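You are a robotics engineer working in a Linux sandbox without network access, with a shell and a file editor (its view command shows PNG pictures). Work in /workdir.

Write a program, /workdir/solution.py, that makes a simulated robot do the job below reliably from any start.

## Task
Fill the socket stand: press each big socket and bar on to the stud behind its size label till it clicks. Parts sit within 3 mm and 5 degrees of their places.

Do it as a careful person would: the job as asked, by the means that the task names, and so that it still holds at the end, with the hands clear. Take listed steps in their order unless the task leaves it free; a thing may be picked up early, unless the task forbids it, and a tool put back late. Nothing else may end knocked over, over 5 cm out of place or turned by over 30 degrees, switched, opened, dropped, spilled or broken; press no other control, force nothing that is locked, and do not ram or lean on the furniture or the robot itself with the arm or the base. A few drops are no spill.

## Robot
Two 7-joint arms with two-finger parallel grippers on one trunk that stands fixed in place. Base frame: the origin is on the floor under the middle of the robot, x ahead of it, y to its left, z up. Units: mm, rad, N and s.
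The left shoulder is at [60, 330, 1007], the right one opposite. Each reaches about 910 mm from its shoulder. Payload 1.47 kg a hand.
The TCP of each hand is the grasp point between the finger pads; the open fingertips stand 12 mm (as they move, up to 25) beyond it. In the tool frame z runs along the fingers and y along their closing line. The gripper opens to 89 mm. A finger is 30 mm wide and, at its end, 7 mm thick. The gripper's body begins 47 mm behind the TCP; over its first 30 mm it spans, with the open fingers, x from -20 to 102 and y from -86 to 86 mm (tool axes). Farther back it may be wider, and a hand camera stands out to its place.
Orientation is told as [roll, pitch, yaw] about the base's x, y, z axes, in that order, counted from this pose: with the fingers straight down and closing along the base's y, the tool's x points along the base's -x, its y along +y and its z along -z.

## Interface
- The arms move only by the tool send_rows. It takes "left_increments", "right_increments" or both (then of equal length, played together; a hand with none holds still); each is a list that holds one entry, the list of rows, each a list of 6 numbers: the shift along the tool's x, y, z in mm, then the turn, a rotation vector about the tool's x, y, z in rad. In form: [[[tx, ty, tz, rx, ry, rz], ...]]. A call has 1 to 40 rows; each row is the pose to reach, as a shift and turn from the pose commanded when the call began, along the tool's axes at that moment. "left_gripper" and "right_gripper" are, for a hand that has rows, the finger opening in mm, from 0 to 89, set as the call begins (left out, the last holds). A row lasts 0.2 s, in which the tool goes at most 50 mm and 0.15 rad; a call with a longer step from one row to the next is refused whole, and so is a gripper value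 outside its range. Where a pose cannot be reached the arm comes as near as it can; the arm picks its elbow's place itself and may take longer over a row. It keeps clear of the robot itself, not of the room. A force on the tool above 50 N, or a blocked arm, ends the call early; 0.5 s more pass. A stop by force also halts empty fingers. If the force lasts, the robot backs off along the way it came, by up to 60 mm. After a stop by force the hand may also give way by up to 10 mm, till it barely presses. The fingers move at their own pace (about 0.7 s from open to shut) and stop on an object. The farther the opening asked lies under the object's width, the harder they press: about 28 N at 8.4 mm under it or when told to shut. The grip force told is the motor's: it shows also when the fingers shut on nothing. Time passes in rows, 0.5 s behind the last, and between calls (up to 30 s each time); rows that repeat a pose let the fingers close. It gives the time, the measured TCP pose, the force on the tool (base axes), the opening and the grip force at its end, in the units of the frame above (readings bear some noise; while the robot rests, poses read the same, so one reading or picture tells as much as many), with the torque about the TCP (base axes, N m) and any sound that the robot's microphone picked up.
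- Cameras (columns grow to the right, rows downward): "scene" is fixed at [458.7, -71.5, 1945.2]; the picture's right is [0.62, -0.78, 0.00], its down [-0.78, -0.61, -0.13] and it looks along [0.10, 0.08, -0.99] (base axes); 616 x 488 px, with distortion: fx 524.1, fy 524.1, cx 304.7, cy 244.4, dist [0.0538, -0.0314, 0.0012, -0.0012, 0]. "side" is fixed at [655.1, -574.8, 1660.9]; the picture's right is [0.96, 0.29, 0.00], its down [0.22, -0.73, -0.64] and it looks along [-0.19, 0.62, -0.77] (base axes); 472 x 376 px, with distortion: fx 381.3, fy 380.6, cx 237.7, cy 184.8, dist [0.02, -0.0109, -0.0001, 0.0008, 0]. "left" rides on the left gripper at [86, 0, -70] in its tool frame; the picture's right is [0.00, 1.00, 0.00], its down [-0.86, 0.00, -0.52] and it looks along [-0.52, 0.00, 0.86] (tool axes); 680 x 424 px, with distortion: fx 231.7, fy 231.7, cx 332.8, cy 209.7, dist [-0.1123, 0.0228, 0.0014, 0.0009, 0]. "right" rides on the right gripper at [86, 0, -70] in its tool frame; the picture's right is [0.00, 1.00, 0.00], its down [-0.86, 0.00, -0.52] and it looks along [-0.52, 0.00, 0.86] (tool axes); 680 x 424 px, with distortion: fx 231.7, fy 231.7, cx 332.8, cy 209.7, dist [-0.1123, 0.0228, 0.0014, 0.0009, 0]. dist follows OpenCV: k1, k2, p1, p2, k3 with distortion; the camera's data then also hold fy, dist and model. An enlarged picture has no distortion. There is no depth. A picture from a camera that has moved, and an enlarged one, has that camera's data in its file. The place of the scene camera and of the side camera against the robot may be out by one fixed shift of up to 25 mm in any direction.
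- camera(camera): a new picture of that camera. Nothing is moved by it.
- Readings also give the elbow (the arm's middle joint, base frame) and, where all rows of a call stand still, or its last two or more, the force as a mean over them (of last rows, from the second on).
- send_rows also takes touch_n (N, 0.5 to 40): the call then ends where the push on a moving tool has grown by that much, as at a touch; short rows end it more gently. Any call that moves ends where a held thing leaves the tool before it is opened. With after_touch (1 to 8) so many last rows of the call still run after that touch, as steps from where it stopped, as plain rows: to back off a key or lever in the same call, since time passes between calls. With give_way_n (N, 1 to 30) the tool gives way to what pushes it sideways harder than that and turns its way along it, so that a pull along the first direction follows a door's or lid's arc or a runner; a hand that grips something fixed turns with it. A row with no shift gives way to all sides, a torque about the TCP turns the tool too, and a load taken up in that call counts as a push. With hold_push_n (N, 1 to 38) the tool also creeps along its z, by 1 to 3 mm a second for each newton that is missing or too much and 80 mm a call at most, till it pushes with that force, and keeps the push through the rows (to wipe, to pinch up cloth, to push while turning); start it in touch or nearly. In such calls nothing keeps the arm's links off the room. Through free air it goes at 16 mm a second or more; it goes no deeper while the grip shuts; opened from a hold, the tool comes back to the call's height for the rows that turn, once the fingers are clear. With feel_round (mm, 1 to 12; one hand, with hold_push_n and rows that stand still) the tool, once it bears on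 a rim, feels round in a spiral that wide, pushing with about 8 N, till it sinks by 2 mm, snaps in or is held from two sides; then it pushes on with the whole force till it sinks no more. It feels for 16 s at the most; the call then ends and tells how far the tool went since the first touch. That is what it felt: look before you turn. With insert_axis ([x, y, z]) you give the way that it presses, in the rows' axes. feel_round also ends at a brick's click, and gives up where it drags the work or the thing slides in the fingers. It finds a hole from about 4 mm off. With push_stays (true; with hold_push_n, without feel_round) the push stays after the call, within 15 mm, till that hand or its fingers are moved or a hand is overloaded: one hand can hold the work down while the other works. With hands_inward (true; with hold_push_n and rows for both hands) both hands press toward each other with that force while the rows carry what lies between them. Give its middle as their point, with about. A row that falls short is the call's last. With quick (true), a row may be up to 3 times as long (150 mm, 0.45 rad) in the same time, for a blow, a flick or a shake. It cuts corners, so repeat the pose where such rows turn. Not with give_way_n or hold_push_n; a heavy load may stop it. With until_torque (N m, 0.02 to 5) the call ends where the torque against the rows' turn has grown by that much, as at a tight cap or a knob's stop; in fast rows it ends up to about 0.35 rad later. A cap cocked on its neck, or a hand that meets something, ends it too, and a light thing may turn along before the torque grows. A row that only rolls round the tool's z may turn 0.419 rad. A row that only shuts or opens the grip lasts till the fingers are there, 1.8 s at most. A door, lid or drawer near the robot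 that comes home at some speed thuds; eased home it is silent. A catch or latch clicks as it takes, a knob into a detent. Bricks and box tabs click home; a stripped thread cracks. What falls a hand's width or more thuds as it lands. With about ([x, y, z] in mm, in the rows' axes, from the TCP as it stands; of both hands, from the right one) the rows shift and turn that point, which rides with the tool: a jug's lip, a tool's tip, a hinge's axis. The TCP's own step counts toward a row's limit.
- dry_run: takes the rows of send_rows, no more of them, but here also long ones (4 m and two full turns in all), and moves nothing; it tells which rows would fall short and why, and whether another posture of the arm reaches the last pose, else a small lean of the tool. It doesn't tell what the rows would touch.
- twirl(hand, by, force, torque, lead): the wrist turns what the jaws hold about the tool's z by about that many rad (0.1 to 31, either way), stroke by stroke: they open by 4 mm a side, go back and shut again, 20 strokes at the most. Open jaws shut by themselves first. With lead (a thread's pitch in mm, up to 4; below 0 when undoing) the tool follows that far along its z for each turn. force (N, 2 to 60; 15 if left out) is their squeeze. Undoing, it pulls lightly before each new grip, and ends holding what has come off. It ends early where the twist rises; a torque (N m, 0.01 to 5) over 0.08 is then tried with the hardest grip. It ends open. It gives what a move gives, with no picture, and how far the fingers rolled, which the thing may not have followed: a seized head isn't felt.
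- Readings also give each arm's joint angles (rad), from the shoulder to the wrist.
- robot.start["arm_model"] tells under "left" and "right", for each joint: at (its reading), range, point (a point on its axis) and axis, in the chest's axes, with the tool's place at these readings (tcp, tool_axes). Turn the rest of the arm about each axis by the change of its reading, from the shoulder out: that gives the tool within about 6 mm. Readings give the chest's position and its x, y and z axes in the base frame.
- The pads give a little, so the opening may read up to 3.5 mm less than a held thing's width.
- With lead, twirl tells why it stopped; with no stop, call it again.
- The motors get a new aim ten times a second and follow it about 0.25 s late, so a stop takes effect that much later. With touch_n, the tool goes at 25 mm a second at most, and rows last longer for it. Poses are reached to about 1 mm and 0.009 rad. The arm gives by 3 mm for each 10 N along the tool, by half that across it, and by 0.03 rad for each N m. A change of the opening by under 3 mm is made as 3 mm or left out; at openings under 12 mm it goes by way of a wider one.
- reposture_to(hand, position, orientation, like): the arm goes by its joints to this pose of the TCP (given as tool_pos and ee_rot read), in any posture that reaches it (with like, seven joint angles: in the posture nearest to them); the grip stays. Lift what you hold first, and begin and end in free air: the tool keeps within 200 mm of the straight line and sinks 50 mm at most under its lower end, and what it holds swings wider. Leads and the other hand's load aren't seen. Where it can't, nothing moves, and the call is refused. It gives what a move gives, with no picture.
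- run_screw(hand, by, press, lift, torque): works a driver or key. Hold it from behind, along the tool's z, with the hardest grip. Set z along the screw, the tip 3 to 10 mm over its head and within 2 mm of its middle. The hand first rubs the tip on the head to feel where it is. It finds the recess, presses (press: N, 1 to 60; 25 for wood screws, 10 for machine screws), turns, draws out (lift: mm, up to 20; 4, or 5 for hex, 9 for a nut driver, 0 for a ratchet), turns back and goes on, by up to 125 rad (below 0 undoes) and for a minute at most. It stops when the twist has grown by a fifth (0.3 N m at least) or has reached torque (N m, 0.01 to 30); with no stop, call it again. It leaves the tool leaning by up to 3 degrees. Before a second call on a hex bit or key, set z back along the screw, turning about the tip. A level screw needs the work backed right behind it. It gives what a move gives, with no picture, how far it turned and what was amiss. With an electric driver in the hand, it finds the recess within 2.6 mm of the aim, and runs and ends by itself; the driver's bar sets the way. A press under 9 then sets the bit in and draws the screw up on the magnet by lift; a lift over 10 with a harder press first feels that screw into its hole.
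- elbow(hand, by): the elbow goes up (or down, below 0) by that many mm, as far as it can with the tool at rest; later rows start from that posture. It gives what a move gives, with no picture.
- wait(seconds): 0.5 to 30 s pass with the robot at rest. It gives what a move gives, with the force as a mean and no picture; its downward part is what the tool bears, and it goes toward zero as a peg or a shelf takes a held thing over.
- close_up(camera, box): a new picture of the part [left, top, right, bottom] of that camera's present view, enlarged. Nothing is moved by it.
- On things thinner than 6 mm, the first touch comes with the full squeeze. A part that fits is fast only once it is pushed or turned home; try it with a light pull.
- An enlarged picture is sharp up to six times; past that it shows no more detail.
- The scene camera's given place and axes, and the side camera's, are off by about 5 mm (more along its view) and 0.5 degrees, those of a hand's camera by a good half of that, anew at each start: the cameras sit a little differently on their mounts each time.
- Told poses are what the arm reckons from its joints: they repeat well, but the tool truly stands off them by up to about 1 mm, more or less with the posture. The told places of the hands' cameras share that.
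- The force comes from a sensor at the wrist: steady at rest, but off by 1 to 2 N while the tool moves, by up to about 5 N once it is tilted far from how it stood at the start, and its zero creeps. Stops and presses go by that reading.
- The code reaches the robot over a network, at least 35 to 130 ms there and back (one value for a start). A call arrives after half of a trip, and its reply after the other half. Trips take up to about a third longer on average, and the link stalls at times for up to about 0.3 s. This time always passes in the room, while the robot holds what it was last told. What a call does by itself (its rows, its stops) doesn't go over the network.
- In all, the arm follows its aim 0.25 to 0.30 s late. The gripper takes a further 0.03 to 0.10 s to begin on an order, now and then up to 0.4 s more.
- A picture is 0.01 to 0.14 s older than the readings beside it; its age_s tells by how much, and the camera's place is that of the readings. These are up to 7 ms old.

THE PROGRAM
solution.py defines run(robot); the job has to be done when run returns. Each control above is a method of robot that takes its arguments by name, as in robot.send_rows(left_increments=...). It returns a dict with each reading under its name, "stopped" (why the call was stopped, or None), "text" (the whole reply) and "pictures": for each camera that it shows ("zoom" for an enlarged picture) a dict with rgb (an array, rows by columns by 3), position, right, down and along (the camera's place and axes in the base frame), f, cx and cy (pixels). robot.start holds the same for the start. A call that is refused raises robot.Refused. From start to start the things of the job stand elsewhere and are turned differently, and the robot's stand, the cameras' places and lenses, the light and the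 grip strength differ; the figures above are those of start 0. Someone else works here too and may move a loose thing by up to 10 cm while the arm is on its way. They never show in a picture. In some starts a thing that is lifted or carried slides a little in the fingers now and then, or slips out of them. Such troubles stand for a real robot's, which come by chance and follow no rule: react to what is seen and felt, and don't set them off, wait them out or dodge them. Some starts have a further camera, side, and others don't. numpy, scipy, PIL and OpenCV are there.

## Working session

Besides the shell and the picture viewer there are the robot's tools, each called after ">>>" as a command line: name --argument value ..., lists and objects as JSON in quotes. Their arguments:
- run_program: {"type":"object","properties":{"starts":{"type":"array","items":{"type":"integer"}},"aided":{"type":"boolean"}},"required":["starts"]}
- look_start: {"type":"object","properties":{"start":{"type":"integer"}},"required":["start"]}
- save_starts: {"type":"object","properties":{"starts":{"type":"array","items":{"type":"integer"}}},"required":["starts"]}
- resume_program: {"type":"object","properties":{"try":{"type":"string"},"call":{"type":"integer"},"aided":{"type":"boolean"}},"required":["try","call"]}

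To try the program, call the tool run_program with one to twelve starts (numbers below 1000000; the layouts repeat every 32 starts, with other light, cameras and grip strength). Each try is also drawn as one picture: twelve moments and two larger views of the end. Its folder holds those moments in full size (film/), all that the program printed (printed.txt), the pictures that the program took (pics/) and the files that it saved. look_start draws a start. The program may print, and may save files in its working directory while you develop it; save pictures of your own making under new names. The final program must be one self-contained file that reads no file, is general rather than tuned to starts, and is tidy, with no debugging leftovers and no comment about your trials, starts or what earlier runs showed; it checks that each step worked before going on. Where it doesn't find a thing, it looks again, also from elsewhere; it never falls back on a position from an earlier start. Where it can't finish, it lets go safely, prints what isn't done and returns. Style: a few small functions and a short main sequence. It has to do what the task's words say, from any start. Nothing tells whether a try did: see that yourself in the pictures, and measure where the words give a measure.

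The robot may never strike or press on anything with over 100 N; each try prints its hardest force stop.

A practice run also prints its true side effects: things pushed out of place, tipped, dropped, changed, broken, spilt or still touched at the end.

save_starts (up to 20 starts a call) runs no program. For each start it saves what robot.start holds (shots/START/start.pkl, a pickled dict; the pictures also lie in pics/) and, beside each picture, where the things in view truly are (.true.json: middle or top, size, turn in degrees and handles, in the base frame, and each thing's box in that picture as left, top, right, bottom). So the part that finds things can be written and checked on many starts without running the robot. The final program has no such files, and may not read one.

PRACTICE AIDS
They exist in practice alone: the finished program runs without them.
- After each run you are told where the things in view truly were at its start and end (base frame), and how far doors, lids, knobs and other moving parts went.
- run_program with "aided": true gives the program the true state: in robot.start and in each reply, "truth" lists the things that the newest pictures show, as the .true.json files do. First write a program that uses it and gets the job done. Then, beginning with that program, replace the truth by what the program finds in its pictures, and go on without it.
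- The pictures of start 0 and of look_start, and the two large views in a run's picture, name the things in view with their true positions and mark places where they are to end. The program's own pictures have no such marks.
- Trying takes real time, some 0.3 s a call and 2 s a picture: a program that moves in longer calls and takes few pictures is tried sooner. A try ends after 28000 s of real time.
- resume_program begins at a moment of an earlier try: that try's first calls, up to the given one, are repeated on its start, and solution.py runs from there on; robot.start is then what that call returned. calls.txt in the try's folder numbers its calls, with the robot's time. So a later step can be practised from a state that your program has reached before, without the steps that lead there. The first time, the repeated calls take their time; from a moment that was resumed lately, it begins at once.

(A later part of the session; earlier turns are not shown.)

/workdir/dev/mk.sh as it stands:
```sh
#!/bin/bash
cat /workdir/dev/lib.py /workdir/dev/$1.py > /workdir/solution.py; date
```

```bash
cd /workdir; cat src/c_arm.py
```

```text
# ---------------------------------------------------------------- the arm

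CAMERA_AT = np.array([86., 0., -70.])
CAMERA_AXES = np.array([[0, 1, 0], [-.8554, 0, -.518], [-.518, 0, .8554]])


def tool_axes(poses):
    """The tool's x, y and z as the columns of a matrix, for each pose."""
    poses = np.asarray(poses, float)
    angles = np.stack([-poses[..., 4], poses[..., 3]], -1)
    return Rotation.from_euler('yz', angles, degrees=True).as_matrix() * (1, -1, -1)


def raised(poses, by):
    return poses + np.array([0, 0, by, 0, 0])


def eye_poses(eyes, yaws, pitch):
    """The hand's poses that put its camera at the given places."""
    poses = np.c_[eyes, yaws, np.broadcast_to(pitch, len(eyes))]
    poses[:, :3] -= tool_axes(poses) @ CAMERA_AT
    return poses


class Arm:
    def __init__(self, robot, side):
        self.robot, self.side, self.reading = robot, side, robot.start
        sign = 1 if side == 'left' else -1
        self.shoulder = np.array([60., 330 * sign, 1007])
        self.rest = np.array([360., 480 * sign, 1180, 0, 0])
        self.lens = robot.start['pictures'][side]
        self.mount = np.zeros(6)    # the camera's error, found by calibration
        self.stand = None           # the stand's frame as this arm sees it
        self.gap, self.clicked = 89, False
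        tcp = np.array(self.reading[side + '_tool_pos'])
        self.pose = np.r_[tcp, self.bearing(tcp) + sign * np.degrees(self.reading[side + '_joint angles'][6]), 0]
        self.pose = self.measured()

    def bearing(self, points):
        return azimuth(points[..., :2] - self.shoulder[:2])

    def unwound(self, poses):
        """The same poses, each with the yaw that lies within the wrist's range."""
        poses, bearing = np.array(poses, float), self.bearing(poses)
        poses[..., 3] = bearing + wrap(poses[..., 3] - bearing)
        return poses

    def wrist(self, poses):
        """Where the forearm ends: 247 mm behind the TCP and 76 mm to the shoulder's side."""
        along = tool_axes(poses)[..., 2]
        flange = poses[..., :3] - 247 * along
        back = self.shoulder - flange
        return flange + 76 * unit(back - (back * along).sum(-1, keepdims=True) * along)

    def strain(self, poses):
        """How awkward each pose is for the arm; infinite beyond its reach."""
        span = np.linalg.norm(self.wrist(poses) - self.shoulder, axis=-1)
        twist = np.abs(poses[..., 3] - self.bearing(poses))
        cost = (twist / 110) ** 2 + (np.maximum(span - 590, 0) / 35) ** 2 + (np.maximum(330 - span, 0) / 50) ** 2
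        return np.where((span < 643) & (twist < 150), cost, np.inf)

    def measured(self):
        axes = Rotation.from_euler('xyz', self.reading[self.side + '_ee_rot']).as_matrix() * (-1, 1, -1)
        yaw = self.pose[3] + wrap(azimuth(axes[:, 1]) + 90 - self.pose[3])
        return np.r_[self.reading[self.side + '_tool_pos'], yaw, np.degrees(np.arctan2(axes[2, 0], -axes[2, 2]))]

    def force(self):
        return np.array(self.reading[self.side + '_contact_force'])

    def opening(self):
        return self.reading[self.side + '_finger_gap']

    def call(self, name, **arguments):
        reply = getattr(self.robot, name)(**arguments)
        self.clicked |= bool(re.search('snap|click', str(reply.get('heard'))))
        return reply

    def rows(self, poses):
        axes = tool_axes(self.pose)
        turns = Rotation.from_matrix(axes.T @ tool_axes(poses)).as_rotvec()
        return {self.side + '_increments': [np.c_[(poses[:, :3] - self.pose[:3]) @ axes, turns].tolist()]}

    def steps(self, goals, stride, turn):
        poses = [self.pose]
        for goal in np.atleast_2d(goals):
            way = goal - poses[-1]
            count = int(max(np.linalg.norm(way[:3]) / stride, np.hypot(*way[3:]) / turn)) + 1
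            poses.extend(np.linspace(poses[-1], goal, count + 1)[1:])
        return np.array(poses[1:])

    def reaches(self, goals):
        poses = self.steps(goals, 400, 80)
        return 'every row is in reach' in self.call('dry_run', **self.rows(poses))['text']

    def move(self, goals, stride=45, gap=None, **options):
        """Goes straight through the poses, stride mm a row; gives the reason if it was stopped on the way."""
        if gap is not None:
            self.gap = options[self.side + '_gripper'] = float(np.clip(gap, 0, 89))
        poses = self.steps(goals, stride, 8)
        for first in range(0, len(poses), 20):
            rows = poses[first:first + 20]
            self.reading = self.call('send_rows', **self.rows(rows), **options)
            self.pose = rows[-1]
            short = np.linalg.norm(self.measured()[:3] - self.pose[:3]) > 5 + np.linalg.norm(self.force())
            stopped = self.reading['stopped'] or ('out of reach' if short else None)
            if stopped or 'hold_push_n' in options:
                self.pose = self.measured()
                return stopped
        return None

    def go(self, goals, **options):
        stopped = self.move(goals, **options)
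        if stopped:
            raise Setback(f'the {self.side} arm was stopped: {stopped}')

    def set_gap(self, gap):
        return self.move(self.pose, gap=gap)

    def look(self, point, zoom):
        """An enlarged picture round a point."""
        pose, lens = self.measured(), self.lens
        ray = CAMERA_AXES @ ((point - pose[:3]) @ tool_axes(pose) - CAMERA_AT)
        matrix = np.array([[lens['f'], 0, lens['cx']], [0, lens['f'], lens['cy']], [0, 0, 1]])
        pixel = cv2.projectPoints(ray[None], np.zeros(3), np.zeros(3), matrix, np.array(lens['dist'], float))[0].ravel()
        size = np.array(lens['rgb'].shape[1::-1])
        half = size / 2 / zoom
        pixel = np.clip(pixel, half, size - half)
        box = np.r_[pixel - half, pixel + half].round().astype(int).tolist()
        return View(self.call('close_up', camera=self.side, box=box)['pictures']['zoom'], self.mount)


@dataclass
class Grip:
    """How a part sits in a hand that is at yaw 0 and at this pitch."""
    foot: np.ndarray    # from the TCP
    axis: np.ndarray
    turn: float         # the part's yaw less the hand's
    pitch: float

    @classmethod
    def of(cls, part, pose):
        back = Rotation.from_euler('z', -pose[3], degrees=True)
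        return cls(back.apply(part.foot - pose[:3]), back.apply(part.axis), part.yaw - pose[3], pose[4])

    def righted(self):
        """The same grip, told at the pitch that makes the part stand upright."""
        lean = np.degrees(np.arctan2(self.axis[0], self.axis[2]))
        foot = Rotation.from_euler('y', -lean, degrees=True).apply(self.foot)
        return Grip(foot, UP, self.turn, self.pitch + lean)

    def poses(self, feet, yaws):
        """The hand's poses that bring the part's foot to the given places."""
        yaws = np.asarray(yaws, float)
        offsets = self.foot[0] * heading(yaws) + self.foot[1] * heading(yaws + 90) + self.foot[2] * UP
        return np.c_[feet - offsets, yaws, np.full(len(yaws), self.pitch)]

    def points(self, part):
        """Points on the part, in the tool's axes."""
        ring = np.array([[0, 0, 0], [1, 0, 0], [-1, 0, 0], [0, 1, 0], [0, -1, 0], [0, 0, -1]]) * part.radius
        line = self.foot + np.linspace(0, part.length, 6)[:, None] * self.axis
        points = (line[:, None] + ring[:5 if self.axis[2] > .7 else 6]).reshape(-1, 3)
        return points @ tool_axes([0, 0, 0, 0, self.pitch])


# ---------------------------------------------------------------- keeping clear

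def hand_points(gap):
    """Points on the fingers, their links, the gripper's body and the camera, in the tool's axes."""
    inner = gap / 2
    link = np.linspace((inner + 15, -22), (59 + gap / 3, -48), 5)
    finger = np.vstack([lattice([-15, 0, 15], [inner, inner + 7], [25, 10, -5, -17]).reshape(-1, 3),
                        lattice([-9, 0, 9], [inner + 15], [14, -4]).reshape(-1, 3),
                        *(np.c_[np.full(5, x), link] for x in (-8, 8))])
    body = [lattice([-20, 0, 20], np.linspace(-55, 55, 8), [-47]), lattice([-30, 30], np.linspace(-55, 55, 8), [-80, -115]),
            lattice(np.linspace(40, 102, 5), [-16, 0, 16], [-66]), lattice([118], [-16, 0, 16], [-88])]
    return np.vstack([finger, finger * (1, -1, 1), *(points.reshape(-1, 3) for points in body)])


CORNER = np.array([200, -800])      # of all maps of the bench, which have 1 mm a cell
MAP_SIZE = (800, 1600)


def look_up(chart, points):
    cells = np.clip((points[..., :2] - CORNER).round().astype(int), 0, np.array(MAP_SIZE) - 1)
    return chart[cells[..., 0], cells[..., 1]]


def disc(radius):
    return cv2.getStructuringElement(cv2.MORPH_ELLIPSE, (2 * radius + 1,) * 2)


class Terrain:
    """Heights of all that is on the bench, grown by several margins."""
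    MARGINS = (1, 3, 5, 8, 12)
    COSTS = np.array([np.inf, 12, 4, 1.5, .5, 0])

    def __init__(self, heights, bench):
        self.bench, self.heights = bench, heights
        self.layers = [np.where(layer > 0, layer + margin, 0) for margin in self.MARGINS
                       for layer in [cv2.dilate(heights, disc(margin))]]
        self.wide = cv2.dilate(heights, np.ones((101, 101)))

    def overlaps(self, arm, poses, points, layer):
        """By how much the hand or the wrist would have to rise at each pose to clear a layer."""
        axes = tool_axes(poses)
        hand = poses[:, None, :3] + points @ axes.transpose(0, 2, 1)
        wrist = arm.wrist(poses)
        links = np.stack([poses[:, :3] - 150 * axes[..., 2], poses[:, :3] - 220 * axes[..., 2], wrist,
                          *(wrist + out * unit(arm.shoulder + 200 * UP - wrist) for out in (80, 160))], 1)
        return [self.bench + np.maximum((look_up(chart, hand) - hand[..., 2]).max(1),
                                        (look_up(self.wide, links) + 55 - links[..., 2]).max(1)) for chart in layer]

    def crowding(self, arm, poses, points):
        """How close things are to the hand at each pose, as a cost; infinite where it would touch."""
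        return self.COSTS[(np.array(self.overlaps(arm, poses, points, self.layers)) < -.5).sum(0)]

    def route(self, arm, start, goal, points):
        """Poses that go up, over all things on the way, and down to the goal."""
        way = np.linspace(start, goal, 80)
        level = (way[:, 2] + self.overlaps(arm, way, points, self.layers[-1:])[0]).max() + 8
        return np.array([raised(start, max(level - start[2], 0)), raised(goal, max(level - goal[2], 0)), goal])

    def hides(self, eyes, point):
        """Whether something stands between the point and each of the eyes."""
        rays = point + np.linspace(0, 1, 100)[:, None, None] * (eyes - point)
        return (look_up(self.layers[1], rays) + self.bench > rays[..., 2]).any(0)
```

```bash
cd /workdir; cat src/d_job.py; cat src/z_debug.py; cat mk.sh
```

```text
# ---------------------------------------------------------------- knowing where things are

class Cell:
    """The two arms and what is known of the bench, the stand and the parts."""

    def __init__(self, robot):
        self.robot, self.parts = robot, socket_set()
        self.arms = [Arm(robot, 'left'), Arm(robot, 'right')]
        self.bench = 900.       # a first guess; measured at the stand
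        self.clutter = np.zeros(MAP_SIZE, np.uint8)
        self.bare = np.zeros(MAP_SIZE, np.uint8)

    def waiting(self):
        return [part for part in self.parts if not part.seated]

    def stud(self, arm, part):
        return placed(arm.stand, [*part.stud, SEAT_Z])

    def terrain(self, arm, without=None):
        heights = self.clutter.copy()
        columns = [(self.stud(arm, part), 8, STUD_Z) for part in self.parts if part is not without]
        columns += [(self.stud(arm, part), part.radius, SEAT_Z + part.length) for part in self.parts if part.seated]
        for part in self.waiting():
            if part.foot is not None and part is not without:
                columns += [(point, part.radius, point[2] - self.bench + (6 if part.upright else part.radius))
                            for point in core(part, part.foot, part.axis)]
        outline = placed(arm.stand, np.array([[1, 1, 0], [1, -1, 0], [-1, -1, 0], [-1, 1, 0]]) * (*STAND_HALF, 0))
        cv2.fillConvexPoly(heights, np.int32(outline[:, :2] - CORNER)[:, ::-1].copy(), SEAT_Z)
        for point, radius, height in sorted(columns, key=lambda column: column[2]):
            cv2.circle(heights, np.int32((point[:2] - CORNER).round())[::-1].tolist(), round(radius), round(height), -1)
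        return Terrain(heights, self.bench)

    def travel(self, arm, goal, gap=None):
        """Takes an empty hand to a pose, over all that stands in the way."""
        arm.go(self.terrain(arm).route(arm, arm.pose, goal, hand_points(gap or arm.gap))[:1])
        arm.go(self.terrain(arm).route(arm, arm.pose, goal, hand_points(gap or arm.gap)), gap=gap)

    def make_room(self, arm=None):
        """Parks every other arm."""
        for other in self.arms:
            if other is not arm and np.abs(other.pose - other.rest).max() > 5:
                other.go([raised(other.pose, max(self.bench + 190 - other.pose[2], 0)), other.rest])


def calibrate(cell, arm, near):
    """Finds the stand and the error of the hand's camera together, from the labels seen from four sides."""
    cell.make_room(arm)
    bearing, views, pairs = arm.bearing(near), [], []
    for turn, pitch, back in ((-90, 0, 170), (0, 25, 40), (0, 45, 170), (90, 0, 170)):
        arm.go(np.r_[near[:3] - back * heading(bearing) + 175 * UP, bearing + turn, pitch], gap=89)
        views.append(arm.look(near[:3] - 30 * heading(bearing), 1.6))
        _, near = rough_stand(views[-1], cell.parts, near, 45, near[3] + np.arange(-6, 7))
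        pairs.append(find_labels(views[-1], cell.parts, near))
    if min(map(len, pairs)) < 3:
        raise Setback("the stand's labels are not seen")

    def errors(x):
        return np.concatenate([x[:3] / 10, x[3:6]] + [label_errors(view.remount(x[:6]), found, x[6:])
                                                     for view, found in zip(views, pairs)])

    fit = least_squares(errors, np.r_[arm.mount, near], loss='soft_l1', f_scale=.3)
    if np.percentile(np.abs(fit.fun), 85) > 1:
        raise Setback('the views of the stand do not agree')
    arm.mount, arm.stand = fit.x[:6], fit.x[6:]


def find_stand(cell):
    """Finds the stand from above, or failing that with a hand's camera, and then exactly with each hand."""
    cell.make_room()
    middle = np.array([580, 0, cell.bench])
    for arm in [None, *cell.arms]:
        if arm is None:
            view = View(cell.robot.camera(camera='scene')['pictures']['scene'])
        else:
            cell.make_room(arm)
            arm.go(eye_poses([middle + (-60, arm.shoulder[1] / 3, 420)], [0], 35), gap=89)
            view = arm.look(middle, 1)
        fit, near = rough_stand(view, cell.parts, middle, 300, range(0, 360, 4))
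        if fit > .4:
            break
    else:
        raise Setback('the stand is not seen')
    for arm in cell.arms:
        calibrate(cell, arm, near)
    cell.bench = np.mean([arm.stand[2] for arm in cell.arms])


def sweep(cell):
    """Pictures of the whole bench within reach, each place from several sides."""
    views = []
    for arm in cell.arms[::-1]:
        cell.make_room(arm)
        arm.go(raised(arm.pose, max(cell.bench + 190 - arm.pose[2], 0)))
        for x, pitch, across in ((450, 16, (1, 3, 5)), (700, 28, (5, 3, 1)), (580, 20, (1, 3, 5))):
            for y in across:
                pose = eye_poses([(x, y * 90 * np.sign(arm.shoulder[1]), cell.bench + 340)], [0], pitch)[0]
                arm.go(pose, gap=89)
                views.append(arm.look(pose[:3] + tool_axes(pose) @ (38, 0, 227), 1.7))
    return views


def survey(cell, views):
    """Maps the bench, and finds every part that is not yet on its stud."""
    grid = lattice(*(corner + np.arange(1.5, size, 4) for corner, size in zip(CORNER, MAP_SIZE)), [cell.bench])[:, :, 0]
    stand = cell.arms[0].stand
    on_stand = (np.abs((grid - stand[:3]) @ heading(stand[3] + np.array([0, 90])).T) < np.array(STAND_HALF) + 6).all(-1)
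    bare = overhead(views, 'bench', grid)
    top = cv2.fillConvexPoly(np.zeros(bare.shape, np.uint8), cv2.convexHull(cv2.findNonZero(
        cv2.erode(np.uint8(bare > .8), disc(10)))), 1)
    top = cv2.dilate(top, disc(10)) > 0

    def spots(kind, height, most):
        like = cv2.blur(overhead(views, kind, grid + height * UP, 1.5), (3, 3))
        like = (like - cv2.blur(like, (13, 13))) * (top & ~on_stand)
        return grid[like > max(.05, np.sort(like, None)[-most])][:, :2]

    tops, found, taken = {length: spots('metal', length, 1500) for length in (38, 75, 77, 125)}, [], []
    for part in cell.waiting():
        part.foot = None
        for tries in (tops[part.length], with_headings(spots(part.colour, 1.7 * part.radius, 500))):
            found += sightings(views, part, tries, cell.bench, (2, 2, 1.5, 1.5, 1.5), 3)
    for score, *sighting in sorted(found, key=lambda f: -f[0] * (.7 if f[1].colour == 'white' else 1)):
        part = sighting[0]
        if score > .2 and part.foot is None and not any(overlap(sighting, other) for other in taken):
            _, part.foot, part.axis = sighting
            taken.append(sighting)
    things = cv2.erode(np.uint8(top), disc(2)) & ~on_stand & (overhead(views, 'bench', grid + 15 * UP) < .3)
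    for sighting in taken:
        things &= np.linalg.norm(grid[..., None, :2] - core(*sighting)[:, :2], axis=-1).min(-1) > 30
    things = cv2.dilate(cv2.erode(things, disc(4)), disc(8))
    cell.clutter = 60 * things.repeat(4, 0).repeat(4, 1)
    cell.bare = np.uint8(top & ~on_stand & (bare > .4) | np.any(
        [np.linalg.norm(grid[..., None, :2] - core(*s)[:, :2], axis=-1).min(-1) < 25 for s in taken] + [top & False], 0) & top
                         ).repeat(4, 0).repeat(4, 1)


def around(part, reach, step):
    """Spots near a part's present place, in the form that `resting` takes."""
    spots = lattice(*[np.arange(-reach, reach + 1, step)] * 2).reshape(-1, 2) + (part.foot + 13 * part.axis)[:2]
    return spots if part.upright else with_headings(spots)


def inspect(cell, part):
    """Takes a close look at a part: is it there, is it that part, and how is its square turned?"""
    arm = min(cell.arms, key=lambda arm: np.linalg.norm(arm.shoulder - part.foot))
    cell.make_room(arm)
    turns = np.arange(0, 360, 20)
    eyes = part.foot + (160 if part.upright else 60) * heading(turns) + 285 * UP
    poses = eye_poses(eyes, arm.bearing(eyes), 30 - 15 * np.cos(np.radians(turns - arm.bearing(eyes))))
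    costs = arm.strain(poses) + np.linalg.norm(poses[:, :3] - arm.pose[:3], axis=1) / 300
    terrain = cell.terrain(arm, part)
    costs += sum(5 * terrain.hides(eyes, part.foot + 8 * UP + part.radius * heading(turns + side)) for side in (-50, 0, 50))
    for pose in poses[np.argsort(costs)[:1]].tolist() + poses[np.argsort(costs)[3:4]].tolist():
        cell.travel(arm, np.array(pose), 89)
        view = arm.look(part.foot + part.axis * part.length / 2, 3.2 if part.length > 100 else 4)
        found = [seen for other in cell.waiting()
                 for seen in sightings([view], other, around(part, 12, 3), cell.bench, (2, 1.5, 1, .8, .7, .7), 1)]
        score, other, foot, axis = max(found, key=lambda f: f[0] * (1.2 if f[1] is part else 1), default=(0,) * 4)
        if score < .25:
            continue
        yaw, sure = read_digits(view, other, foot, axis) if axis[2] > .7 else (0, 1)
        if sure > .7:
            part.foot, part.axis = other.foot, other.axis
            other.foot, other.axis, other.yaw = foot, axis, yaw
            return other
    part.foot = None
    raise Setback(f'{part.name} is not where it was')


# ---------------------------------------------------------------- planning

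OPEN_BY = 12        # the fingers stand this much wider than a part on their way down to it
LET_GO_BY = 6
HOVER = 45


def grip_height(part):
    """How far above its foot an upright part is held: with its rim level with the TCP."""
    return part.length - (12 if part.is_bar else 0) + 1


def upright_grasps(part):
    turns = lattice(np.arange(0, 360, 5), (0, 10, 20, 30, -10, -20)).reshape(-1, 2)
    return np.c_[np.tile(part.foot + grip_height(part) * UP, (len(turns), 1)), turns]


def lying_grasps(part, bench, turn, pitches, along):
    """Grasps of a lying part with the pads' lowest corner just off the bench; turn is 0 or 180 from its heading."""
    pitches = np.array(pitches, float)
    low = 25 * np.cos(np.radians(pitches)) + 15 * np.abs(np.sin(np.radians(pitches)))
    middle = np.tile((part.foot + along * part.axis)[:2], (len(low), 1))
    return np.c_[middle, bench + 2.5 + low, np.full(len(low), azimuth(part.axis) + turn), pitches]


def righting_grasps(part, bench):
    """The two grasps from which a quarter turn of pitch stands a lying part on its foot."""
    along = max(32, part.length / 2 + 7)
    return np.vstack([lying_grasps(part, bench, 0, [-30], along), lying_grasps(part, bench, 180, [60], along)])


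def rate(arm, terrain, poses, points):
    """The cost of each pose for coming down on it from above."""
    costs = np.maximum(arm.strain(poses), arm.strain(raised(poses, HOVER)))
    fine = np.isfinite(costs)
    if fine.any():
        costs[fine] += terrain.crowding(arm, poses[fine], points)
    return costs


def stud_poses(cell, arm, part, grip):
    """The four poses that hold the part home on its stud."""
    return arm.unwound(grip.poses(cell.stud(arm, part), arm.stand[3] - grip.turn + np.arange(0, 360, 90)))


def bench_pose(cell, arm, terrain, part, grip):
    """The best pose for setting a held part down where its next step is easy, and its cost."""
    spots = lattice(np.arange(380, 760, 20), np.arange(-600, 601, 20), [cell.bench]).reshape(-1, 3)
    room = look_up(cv2.distanceTransform(np.uint8(terrain.heights == 0), cv2.DIST_L2, 3), spots)
    firm = look_up(cv2.distanceTransform(cell.bare, cv2.DIST_L2, 3), spots)
    lying = grip.axis[2] < .7
    taker = arm if lying else min(cell.arms, key=lambda arm: np.linalg.norm(arm.shoulder - cell.stud(arm, part)))
    far = np.linalg.norm(spots - taker.shoulder, axis=1)
    costs = (np.maximum(far - 520, 0) / 40 + np.maximum(80 - room, 0) / 8 + np.maximum(80 - firm, 0) / 15
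             + np.linalg.norm(spots - part.foot, axis=1) / 300 + np.where(np.minimum(room, firm) < 30, np.inf, 0))
    best = np.argsort(costs)[:120]
    yaws = np.tile(np.arange(0, 360, 20), len(best))
    spots, costs = spots[best].repeat(18, 0), costs[best].repeat(18)
    if lying:
        axes = heading(yaws + azimuth(grip.axis))
        spots = spots + part.radius * UP - part.length / 2 * axes
        after = np.array([righting_grasps(replace(part, foot=foot, axis=axis), cell.bench)[0] for foot, axis in zip(spots, axes)])
        costs += rate(arm, terrain, arm.unwound(after), hand_points(2 * part.radius + OPEN_BY))
    poses = arm.unwound(grip.poses(spots, yaws))
    costs += rate(arm, terrain, poses, hand_points(2 * part.radius + OPEN_BY))
    return poses[costs.argmin()], costs.min()


def options(cell, arm, terrain, part):
    """Ways for an arm to take a part one step on, as (cost, arm, grasp, pose on the stud or None, stands it up)."""
    wide, narrow = (hand_points(2 * part.radius + by) for by in (OPEN_BY, LET_GO_BY))
    if not part.upright:
        righting = arm.unwound(righting_grasps(part, cell.bench))
        moving = arm.unwound(np.vstack([lying_grasps(part, cell.bench, turn, [pitch], part.length / 2.3 + way * 20 * np.tan(np.radians(pitch)))
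                                        for turn, way in ((0, -1), (180, 1)) for pitch in (-15, 0, 15, 30)]))
        return ([(cost, arm, pose, None, True) for cost, pose in zip(rate(arm, terrain, righting, wide), righting)]
                + [(cost + 7 + abs(pose[4]) / 30, arm, pose, None, False) for cost, pose in zip(rate(arm, terrain, moving, wide), moving)])
    grasps = arm.unwound(upright_grasps(part))
    costs = rate(arm, terrain, grasps, wide) + (grasps[:, 4] / 16) ** 2
    grasps, costs = grasps[np.isfinite(costs)], costs[np.isfinite(costs)]
    if not len(grasps):
        return []
    homes = np.vstack([stud_poses(cell, arm, part, Grip.of(part, pose)) for pose in grasps])
    whole = costs.repeat(4) + rate(arm, terrain, homes, narrow)
    return ([(cost, arm, pose, home, False) for cost, pose, home in zip(whole, grasps.repeat(4, 0), homes)]
            + [(cost + 10 + 3 * part.relays, arm, pose, None, False) for cost, pose in zip(costs, grasps)])


def plan(cell, part, limit):
    """The cheapest way to take a part one step on: (arm, grasp, grip, last pose, whether that is on the stud)."""
    terrains = {arm: cell.terrain(arm, part) for arm in cell.arms}
    ways = [way for arm in cell.arms for way in options(cell, arm, terrains[arm], part) if way[0] < limit]
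    for _ in range(10):
        if not ways:
            break
        _, arm, grasp, home, righting = min(ways, key=lambda way: way[0])
        grip = Grip.of(part, grasp).righted() if righting else Grip.of(part, grasp)
        goal, cost = (home, 0) if home is not None else bench_pose(cell, arm, terrains[arm], part, grip)
        if np.isfinite(cost):
            cell.make_room(arm)
            points = np.vstack([hand_points(2 * part.radius), grip.points(part)])
            if arm.reaches(np.vstack([raised(grasp, HOVER), grasp, terrains[arm].route(arm, grasp, goal, points)])):
                return arm, grasp, grip, goal, home is not None
        ways = [way for way in ways if way[1] is not arm or (way[3] is None) != (home is None)
                or np.abs(way[2] - grasp)[3:].max() > 8]
    raise Blocked(f'no clear way to take {part.name}')


# ---------------------------------------------------------------- handling

def pick(cell, arm, part, grasp):
    """Checks from just above that the part is still there, and closes the fingers on it."""
    cell.travel(arm, raised(grasp, HOVER), 2 * part.radius + OPEN_BY)
    view = arm.look(part.foot + part.axis * part.length / 2, 2.5)
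    seen = sightings([view], part, around(part, 6, 2), cell.bench, (1.5, 1, .8, .7, .7, .7), 1)
    if not seen or seen[0][0] < .2:
        part.foot = None
        raise Setback(f'{part.name} is gone')
    grasp = grasp + np.r_[seen[0][2] - part.foot, 0, 0] * (1, 1, 0, 0, 0)
    part.foot = seen[0][2]
    arm.go(raised(grasp, HOVER - 12))
    if arm.move(grasp, stride=5, touch_n=5) and arm.pose[2] > grasp[2] + 3:
        raise Setback(f'the fingers met something over {part.name}')
    arm.set_gap(0)
    if not 2 * part.top_radius - 4.5 < arm.opening() < 2 * part.radius + 2:
        raise Setback(f'the fingers did not close on {part.name}')


def carry(cell, arm, part, grip, goal):
    points = np.vstack([hand_points(2 * part.radius), grip.points(part)])
    arm.go(cell.terrain(arm, part).route(arm, arm.pose, goal, points), stride=25)


def let_go(arm, by):
    arm.set_gap(arm.opening() + by)
    arm.go(raised(arm.pose, HOVER))


def set_down(cell, arm, part, grip, goal):
    carry(cell, arm, part, grip, raised(goal, 12))
    arm.move(raised(goal, -6), stride=2, touch_n=3)
    turn = Rotation.from_euler('z', goal[3], degrees=True)
    part.foot, part.axis = goal[:3] + turn.apply(grip.foot), turn.apply(grip.axis)
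    let_go(arm, OPEN_BY)


def sight_stand(cell, arm, view):
    """Updates the stand's place from the labels in a view; gives whether enough of them are seen."""
    pairs, before = find_labels(view, cell.parts, arm.stand), arm.stand
    if len(pairs) < 2:
        return False
    fit = least_squares(lambda x: np.r_[label_errors(view, pairs, x), (x - before) * (.02, .02, 1, .3)], before,
                        loss='soft_l1', f_scale=.3)
    arm.stand = fit.x
    return np.median(np.abs(fit.fun)) < .7


def push_home(arm, home):
    """Presses down in small steps till the click, the full force or the depth at which the part must have slid."""
    arm.clicked = False
    while not arm.clicked and arm.force()[2] < 22 and arm.measured()[2] > home[2] - 7:
        if arm.move(raised(arm.pose, -3), stride=1.5):
            break
    arm.move(raised(arm.pose, arm.measured()[2] - arm.pose[2]))
    return arm.clicked


def seat(cell, arm, part, grip, home):
    carry(cell, arm, part, grip, raised(home, 25))
    view = arm.look(cell.stud(arm, part) + 25 * UP, 1.7)
    if not sight_stand(cell, arm, view):
        raise Setback('the stand is not where it was')
    home = min(stud_poses(cell, arm, part, grip), key=lambda pose: abs(pose[3] - home[3]))
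    arm.go(raised(home, 18))
    arm.move(home, stride=2, touch_n=3)
    part.seated = push_home(arm, home)
    let_go(arm, LET_GO_BY)
    if not part.seated:
        part.seated = True
        print('NO CLICK', part.name)


def advance(cell, part):
    """Takes a part one step on: on to its stud if it can be, else upright or to a better place."""
    part = inspect(cell, part)
    arm, grasp, grip, goal, on_stud = plan(cell, part, 12 + 8 * part.setbacks)
    pick(cell, arm, part, grasp)
    if on_stud:
        seat(cell, arm, part, grip, goal)
    else:
        part.relays += 1
        set_down(cell, arm, part, grip, goal)


def run(robot):
    cell = Cell(robot)
    find_stand(cell)
    survey(cell, sweep(cell))
    for _ in range(40):
        known = [part for part in cell.waiting() if part.foot is not None and part.setbacks < 4]
        if not known:
            break
        part = min(known, key=lambda part: (part.setbacks, part.length // 50, not part.upright))
        try:
            advance(cell, part)
        except Blocked as trouble:
            print(trouble)
            part.setbacks += 1
        except Setback as trouble:
            print(trouble)
            part.setbacks += 1
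            for arm in cell.arms:
                arm.set_gap(max(arm.opening() + LET_GO_BY, arm.gap))
            survey(cell, sweep(cell))
    cell.make_room()
    print('Not on their studs:', [part.name for part in cell.waiting()] or 'none')


# ---- development logging
import pickle as _pk, time as _tm, traceback as _tb
np.set_printoptions(precision=1,suppress=True,linewidth=200)
_NAMES=['short ten','short twelve','short thirteen','short fourteen','short fifteen','short seventeen','short nineteen','short twenty-two','deep thirteen','deep seventeen','deep nineteen','deep twenty-one','deep twenty-four','short half-inch bar','long half-inch bar']
_SHORT=dict(zip(_NAMES,[p.name for p in socket_set()])); _SHORT['socket stand']='stand'
class _Spy:
    def __init__(s,r): s._r=r; s.start=r.start; s.Refused=r.Refused; s.n=0; s.pics=0; s.clock=0; s.truth={}; s.verbose=False; s.note(r.start); s.lowelbow=2000
    def note(s,rep):
        for t in rep.get('truth') or []:
            n=_SHORT.get(t['name'].replace(' millimetre socket',''),t['name']); o=s.truth.get(n)
            if o is not None and n!=getattr(s,'held',None) and np.linalg.norm(np.subtract(o['centre'],t['centre']))>4: print('   [truth] %s moved %s -> %s tilt %s (call %d)'%(n,o['centre'],t['centre'],t['tilt'],s.n))
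            s.truth[n]=t
    def __getattr__(s,name):
        f=getattr(s._r,name)
        def g(**kw):
            rep=f(**kw); s.n+=1; s.clock=rep.get('clock',s.clock); s.note(rep); s.last=rep
            if name in('close_up','camera'): s.pics+=1
            side='left' if 'left_increments' in kw else 'right'
            if name=='send_rows':
                s.lowelbow=min(s.lowelbow,rep[side+'_elbow'][2])
                if s.verbose or rep.get('heard') or (rep['stopped'] and 'touch_n' not in kw): print('      #%d'%s.n,np.array(rep[side+'_tool_pos']),'F',np.array(rep[side+'_contact_force']),'gap',rep[side+'_finger_gap'],str(rep['stopped'] or '')[:70],rep.get('heard') or '')
            elif rep.get('heard'): print('      #%d heard'%s.n,rep['heard'])
            if name=='dry_run' and 'every row is in reach' not in rep['text']: print('      dry:',rep['text'].strip()[:260].replace('\n',' '))
            return rep
        return g
_spy=None; _log=[]
def _wrap(name,before=None,after=None):
    f=globals().get(name)
    if f is None: return
    def g(*a,**k):
        if before: before(*a,**k)
        r=f(*a,**k)
        if after: after(r,*a,**k)
        return r
    globals()[name]=g
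def _tr(part):
    t=_spy.truth.get(part.name)
    if t is None or part.foot is None: return ''
    return 'err %s yaw %.1f tilt %s'%(part.foot+part.axis*part.length/2-t['centre'],wrap(part.yaw-t['yaw'],90),t['tilt'])
def _pack(v): 
    p={k:x for k,x in v.picture.items() if k!='rgb'}; p['jpg']=cv2.imencode('.png',v.picture['rgb'])[1]; return p
def _surveyed(r,cell,views):
    print('survey #%d t=%.0f:'%(_spy.n,_spy.clock),' '.join(p.name+('?' if p.foot is None else '' if p.upright else '(L)')+';' for p in cell.waiting()))
    for p in cell.waiting():
        t=_spy.truth.get(p.name)
        if t and p.foot is not None and np.linalg.norm(p.foot+p.axis*p.length/2-t['centre'])>5: print('   SURVEY BAD',p.name,_tr(p))
    _log.append(dict(kind='survey',views=[_pack(v) for v in views],mounts=[a.mount for a in cell.arms],stands=[a.stand for a in cell.arms],bench=cell.bench,truth=dict(_spy.truth),seated=[p.seated for p in cell.parts]))
    h=cell.terrain(cell.arms[0]).heights; cv2.imwrite('map%d.png'%_spy.n,np.dstack([np.clip(h*2.,0,255).astype(np.uint8)]*2+[cell.bare*60+h])[::-1,::-1])
_wrap('find_stand',after=lambda r,cell:print('stand',[a.stand for a in cell.arms],'mounts',[a.mount for a in cell.arms]))
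_wrap('survey',after=_surveyed)
def _insp(cell,part): print('== %s #%d t=%.0f'%(part.name,_spy.n,_spy.clock)); _spy.held=part.name
_wrap('inspect',before=_insp,after=lambda r,cell,part:print('   seen',r.name,r.foot,'' if r.upright else 'lying %.0f'%azimuth(r.axis),_tr(r)))
_wrap('plan',after=lambda r,*a:print('   plan',r[0].side,r[1],'->',r[3],'STUD' if r[4] else 'bench'))
_wrap('pick',after=lambda r,cell,arm,part,g:print('   picked #%d gap'%_spy.n,arm.opening(),_tr(part),'dz %.1f'%(arm.measured()[2]-g[2])))
def _ss(r,cell,arm,view):
    t=_spy.truth.get(_spy.held); m=arm.measured()
    print('   stand',r,arm.stand,'labels',len(find_labels(view,cell.parts,arm.stand)),'held',t and (np.array(t['centre'])-m[:3],t['tilt'],wrap(t['yaw']-arm.stand[3],90).round()))
    _log.append(dict(kind='hover',view=_pack(view),mount=arm.mount,stand=arm.stand,pose=m,part=_spy.held,truth=t,grip=_spy.grip))
_wrap('sight_stand',after=_ss)
_wrap('seat',before=lambda cell,arm,part,grip,home:setattr(_spy,'grip',dict(grip.__dict__)))
_wrap('push_home',before=lambda arm,home,*a:(print('   touch at %.1f F'%(arm.measured()[2]-home[2]),arm.force()),setattr(_spy,'verbose',True)),after=lambda *a:setattr(_spy,'verbose',False))
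_wrap('let_go',before=lambda arm,by:print('   let go F',arm.force(),'z %.1f'%arm.measured()[2]))
_run=run
def run(robot):
    global _spy
    _spy=_Spy(robot); t0=_tm.process_time()
    try: _run(_spy)
    except Exception: print(_tb.format_exc())
    print('END calls %d pics %d clock %.0f cpu %.0f low elbow %.0f'%(_spy.n,_spy.pics,_spy.clock,_tm.process_time()-t0,_spy.lowelbow))
    _pk.dump(_log,open('log.pkl','wb'))
#!/bin/sh
cd /workdir; cat src/a_head.py src/b_see.py src/c_arm.py src/d_job.py > solution.py
[ "$1" = final ] || cat src/z_debug.py $1 >> solution.py
python3 -m py_compile solution.py && wc -l solution.py
```

```bash
cd /workdir; cat runs/012_start0/printed.txt | cut -c1-220 | tail -60; ls runs/012_start0 runs/012_start0/pics | head -100; cat dev/mont.py
```

```text
      #178 [607.4   4.  959. ] F [-2.3 -2.5  7.9] gap 23.9  snap
      #179 [607.4   4.  959. ] F [ 1.  -1.3  0.3] gap 23.9  
   let go F [ 1.  -1.3  0.3] z 959.0
== 19 #181 t=254
   seen 19 [518.6 306.  899.7]  err [ 0.6  2.  -0.3] yaw 0.5 tilt 0
   plan left [518.6 306.  938.7  25.   10. ] -> [611.5 -38.8 958.2 -54.3  10. ] STUD
   picked #192 gap 26.0 err [ 0.1 -0.4 -0.3] yaw 0.5 tilt 0 dz -0.8
   stand True [626.   73.2 899.1 276.1] labels 3 held (array([  0.4,  -1.1, -19.2]), 0, np.float64(-0.0))
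   touch at 10.4 F [0.9 4.4 4.7]
      #198 [610.3 -38.8 967.6] F [2.  1.7 2.6] gap 26.4  
      #199 [610.5 -38.7 965.9] F [1.4 2.  3.6] gap 26.4  
      #200 [610.2 -38.6 963.4] F [1.4 3.  4.5] gap 26.4  
      #201 [610.3 -38.6 962.6] F [0.3 3.9 6.8] gap 26.4  
      #202 [610.4 -38.7 961.8] F [-1.   4.8  9.8] gap 26.4  
      #203 [610.6 -38.9 957.3] F [2.7 1.9 8. ] gap 26.0  snap
      #204 [610.6 -38.9 957.3] F [ 5.6 -0.4 -0.8] gap 26.0  
   let go F [ 5.6 -0.4 -0.8] z 957.3
== 22 #206 t=290
22 is not where it was
survey #254 t=344: 14(L); 22; 13 deep; 17 deep; 19 deep(L); 21 deep; 24 deep; bar 75; bar 125;
== 14 #254 t=344
   seen 14 [ 568.9 -199.8  910.7] lying 75 err [-0.2  0.6 -0.3] yaw 16.0 tilt 90
   plan right [ 573.2 -183.8  927.2   75.2    0. ] -> [ 517.7 -180.8  927.2   20.     0. ] bench
   picked #265 gap 22.0 err [ 0.8 -1.6 -0.3] yaw 23.0 tilt 90 dz -0.5
   let go F [-0.8 -0.1  0. ] z 926.7
== 14 #269 t=371
   seen 14 [ 497.9 -176.2  910.7] lying 23 err [ 0.4  1.2 -0.3] yaw -21.0 tilt 90
   plan right [ 527.4 -163.8  931.4   22.9  -30. ] -> [509.7 322.1 931.7  60.   60. ] bench
      #279 [ 548.9 -155.6  931.1] F [-0.9  0.   0.2] gap 0.0 stopped in row 1 (right hand): the held thing left the tool; the comma 
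the fingers did not close on 14
Traceback (most recent call last):
  File "solution.py", line 932, in run
    advance(cell, part)
    ~~~~~~~^^^^^^^^^^^^
  File "solution.py", line 914, in advance
    pick(cell, arm, part, grasp)
    ~~~~^^^^^^^^^^^^^^^^^^^^^^^^
  File "solution.py", line 977, in g
    r=f(*a,**k)
  File "solution.py", line 853, in pick
    raise Setback(f'the fingers did not close on {part.name}')
<run_path>.Setback: the fingers did not close on 14

During handling of the above exception, another exception occurred:

Traceback (most recent call last):
  File "solution.py", line 1012, in run
    try: _run(_spy)
         ~~~~^^^^^^
  File "solution.py", line 941, in run
    survey(cell, sweep(cell))
                 ~~~~~^^^^^^
  File "solution.py", line 651, in sweep
    arm.go(raised(arm.pose, max(cell.bench + 190 - arm.pose[2], 0)))
    ~~~~~~^^^^^^^^^^^^^^^^^^^^^^^^^^^^^^^^^^^^^^^^^^^^^^^^^^^^^^^^^^
  File "solution.py", line 444, in go
    raise Setback(f'the {self.side} arm was stopped: {stopped}')
<run_path>.Setback: the right arm was stopped: out of reach

END calls 282 pics 69 clock 386 cpu 22 low elbow 1141
runs/012_start0:
calls.txt
film
film.png
log.pkl
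map254.png
map61.png
pics
printed.txt
solution.py

runs/012_start0/pics:
000_left.json
000_left.png
000_right.json
000_right.png
000_scene.json
000_scene.png
000_side.json
000_side.png
007_scene.json
007_scene.png
009_zoom.json
009_zoom.png
012_zoom.json
012_zoom.png
014_zoom.json
014_zoom.png
017_zoom.json
017_zoom.png
021_zoom.json
021_zoom.png
023_zoom.json
023_zoom.png
026_zoom.json
026_zoom.png
028_zoom.json
028_zoom.png
032_zoom.json
032_zoom.png
034_zoom.json
034_zoom.png
036_zoom.json
036_zoom.png
039_zoom.json
039_zoom.png
041_zoom.json
041_zoom.png
043_zoom.json
043_zoom.png
046_zoom.json
046_zoom.png
048_zoom.json
048_zoom.png
050_zoom.json
050_zoom.png
055_zoom.json
055_zoom.png
057_zoom.json
057_zoom.png
060_zoom.json
060_zoom.png
062_zoom.json
062_zoom.png
064_zoom.json
064_zoom.png
067_zoom.json
067_zoom.png
069_zoom.json
069_zoom.png
071_zoom.json
071_zoom.png
074_zoom.json
074_zoom.png
078_zoom.json
078_zoom.png
083_zoom.json
083_zoom.png
089_zoom.json
089_zoom.png
105_zoom.json
105_zoom.png
110_zoom.json
110_zoom.png
116_zoom.json
116_zoom.png
133_zoom.json
133_zoom.png
138_zoom.json
138_zoom.png
145_zoom.json
145_zoom.png
164_zoom.json
164_zoom.png
170_zoom.json
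170_zoom.png
175_zoom.json
175_zoom.png
191_zoom.json
191_zoom.png
import sys,cv2,numpy as np,glob,os
# mont.py out cols w h files...
out,cols,w,h=sys.argv[1],int(sys.argv[2]),int(sys.argv[3]),int(sys.argv[4])
ims=[]
for f in sys.argv[5:]:
    im=cv2.imread(f); k=min(w/im.shape[1],h/im.shape[0]); im=cv2.resize(im,None,fx=k,fy=k,interpolation=cv2.INTER_AREA if k<1 else cv2.INTER_CUBIC)[:h,:w]
    c=np.zeros((h,w,3),np.uint8); c[:im.shape[0],:im.shape[1]]=im
    cv2.putText(c,os.path.basename(f)[:-4],(3,14),0,.5,(0,255,255),1); ims.append(c)
while len(ims)%cols: ims.append(np.zeros((h,w,3),np.uint8))
cv2.imwrite(out,np.vstack([np.hstack(ims[i:i+cols]) for i in range(0,len(ims),cols)]))
```

```bash
cd /workdir; cat tmp/off.py; sed -n 262,284p runs/012_start0/calls.txt | cut -c1-260; cat shots/0/pics/*scene.true.json | head -c 2500
```

```text
import sys,pickle,time,types
sys.path.insert(0,'.')
exec(''.join(open('src/%s.py'%n).read() for n in ('a_head','b_see','c_arm','d_job')))
np.set_printoptions(precision=1,suppress=True,linewidth=200)
NAMES=['short ten','short twelve','short thirteen','short fourteen','short fifteen','short seventeen','short nineteen','short twenty-two','deep thirteen','deep seventeen','deep nineteen','deep twenty-one','deep twenty-four','short half-inch bar','long half-inch bar']
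def unpack(p): return dict(p,rgb=cv2.imdecode(p['jpg'],1))
def mkcell():
    r=types.SimpleNamespace(start=pickle.load(open('shots/0/start.pkl','rb'))); c=Cell(r); c.make_room=lambda a=None:None
    for a in c.arms: a.reaches=lambda g:True; a.pose=a.rest.copy()
    return c
if __name__=='__main__':
  for s in map(int,sys.argv[1:]):
    d=pickle.load(open('runs/011_start%d/data.pkl'%s,'rb')); c=mkcell()
    for a in c.arms: a.stand=d['stand_'+a.side]-[0,0,12,0]
    [p.update(rgb=p['rgb'][:int(p['cy']+.15*p['f'])]) for p in d['survey']]; t0=time.time()
    survey(c,[View(p,d['mount_'+p['side']]) for p in d['survey']]); print('survey',time.time()-t0,[p.name for p in c.parts if p.foot is None])
    t0=time.time(); h=c.terrain(c.arms[0]).heights; print('terrain',time.time()-t0); cv2.imwrite('tmp/a.png',np.dstack([np.clip(h*2.,0,255).astype(np.uint8)]*2+[c.bare*60+h])[::-1,::-1])
    for p,n in zip(c.parts,NAMES): p.yaw=d['truth'][n]['yaw']
    for _ in range(40):
        if not c.waiting(): break
        p=min(c.waiting(),key=lambda part:(part.setbacks,part.length//50,not part.upright)); t0=time.time()
        try: arm,g,grip,goal,on=plan(c,p,12+8*p.setbacks)
        except Blocked as e: print(e); p.setbacks+=1; continue
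        print('%8s'%p.name,' ' if p.upright else 'L',arm.side,g,goal,on,'%.1fs'%(time.time()-t0))
        if on: p.seated=True
        else:
            turn=Rotation.from_euler('z',goal[3],degrees=True); p.foot,p.axis=goal[:3]+turn.apply(grip.foot),turn.apply(grip.axis); p.relays+=1; p.yaw=goal[3]+grip.turn
262 359.4 s close_up
263 361.1 s send_rows
264 363.1 s send_rows
265 364.1 s send_rows
266 366.6 s send_rows
267 369.0 s send_rows
268 370.0 s send_rows
269 371.0 s send_rows
270 371.8 s send_rows
271 373.9 s send_rows
272 373.9 s close_up
273 374.3 s dry_run
274 375.2 s send_rows
275 378.0 s send_rows
276 378.1 s close_up
277 379.1 s send_rows
278 381.1 s send_rows
279 382.4 s send_rows
280 383.2 s send_rows
281 384.2 s send_rows
282 386.0 s send_rows
{"time_s": 0.0, "things": [{"name": "socket stand", "centre": [626.0, 72.0, 916.0], "size": [372.0, 132.0, 33.0], "yaw": -84.0, "tilt": 0, "foot_top_z": [900.0, 933.0], "box": [205, 127, 401, 281]}, {"name": "short ten millimetre socket", "centre": [589.0, 294.0, 919.0], "size": [22.0, 22.0, 38.0], "yaw": -76.0, "tilt": 0, "foot_top_z": [900.0, 938.0], "box": [197, 141, 210, 156]}, {"name": "short twelve millimetre socket", "centre": [553.0, 392.0, 919.0], "size": [22.0, 22.0, 38.0], "yaw": -72.0, "tilt": 0, "foot_top_z": [900.0, 938.0], "box": [145, 124, 161, 140]}, {"name": "short thirteen millimetre socket", "centre": [621.0, -245.0, 919.0], "size": [22.0, 22.0, 38.0], "yaw": -71.0, "tilt": 0, "foot_top_z": [900.0, 938.0], "box": [424, 299, 439, 311]}, {"name": "short fourteen millimetre socket", "centre": [574.0, -182.0, 911.0], "size": [22.0, 22.0, 38.0], "yaw": 74.0, "tilt": 90, "foot_top_z": [900.0, 922.0], "box": [379, 293, 400, 316]}, {"name": "short fifteen millimetre socket", "centre": [493.0, -142.0, 919.0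], "size": [22.0, 22.0, 38.0], "yaw": -128.0, "tilt": 0, "foot_top_z": [900.0, 938.0], "box": [341, 319, 354, 331]}, {"name": "short seventeen millimetre socket", "centre": [675.0, -254.0, 919.0], "size": [24.0, 24.0, 38.0], "yaw": -133.0, "tilt": 0, "foot_top_z": [900.0, 938.0], "box": [443, 279, 461, 293]}, {"name": "short nineteen millimetre socket", "centre": [518.0, 304.0, 919.0], "size": [26.0, 26.0, 38.0], "yaw": -95.0, "tilt": 0, "foot_top_z": [900.0, 938.0], "box": [166, 163, 185, 182]}, {"name": "short twenty-two millimetre socket", "centre": [611.0, 349.0, 919.0], "size": [30.0, 30.0, 38.0], "yaw": -86.0, "tilt": 0, "foot_top_z": [900.0, 938.0], "box": [178, 112, 197, 134]}, {"name": "deep thirteen millimetre socket", "centre": [652.0, -185.0, 938.0], "size": [22.0, 22.0, 77.0], "yaw": -87.0, "tilt": 0, "foot_top_z": [900.0, 977.0], "box": [408, 265, 428, 279]}, {"name": "deep seventeen millimetre socket", "centre": [688.0, 326.0, 938.0], "size": [24.0, 24.0, 77.0], "yaw": -91.0, "tilt": 0, "foot_top_z": [900.0, 977.0], "box": [210, 83, 229, 111]}, {"name": "deep nineteen millimetre socket", "centre": [561.0, 450.0, 913.0], "size": [26.0, 26.0, 77.0], "yaw": -49.0, "tilt": 90, "foot_top_z": [900.0, 927.0], "box": [117, 92, 149, 133]}, {"name": "deep twenty-one millimetre socket", "centre": [644.0, 300.0, 938.0], "size": [28.0, 28.0, 77.0], "yaw": -84.0, "tilt": 0, "foot_top_z": [900.0, 977.0], "box": [205, 107, 226, 135]}, {"name": 
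```

```bash
cd /workdir; ls runs/012_start0/pics | tail -30 | tr '\n' ' '; python3 dev/mont.py tmp/m.png 2 680 424 $(ls runs/012_start0/pics/*zoom.png | tail -4)
```

```text
267_zoom.json 267_zoom.png 269_zoom.json 269_zoom.png 273_zoom.json 273_zoom.png 276_zoom.json 276_zoom.png 278_zoom.json 278_zoom.png 280_zoom.json 280_zoom.png 282_zoom.json 282_zoom.png 284_zoom.json 284_zoom.png 286_zoom.json 286_zoom.png 288_zoom.json 288_zoom.png 290_zoom.json 290_zoom.png 295_zoom.json 295_zoom.png 299_zoom.json 299_zoom.png 310_zoom.json 310_zoom.png 314_zoom.json 314_zoom.png 
```

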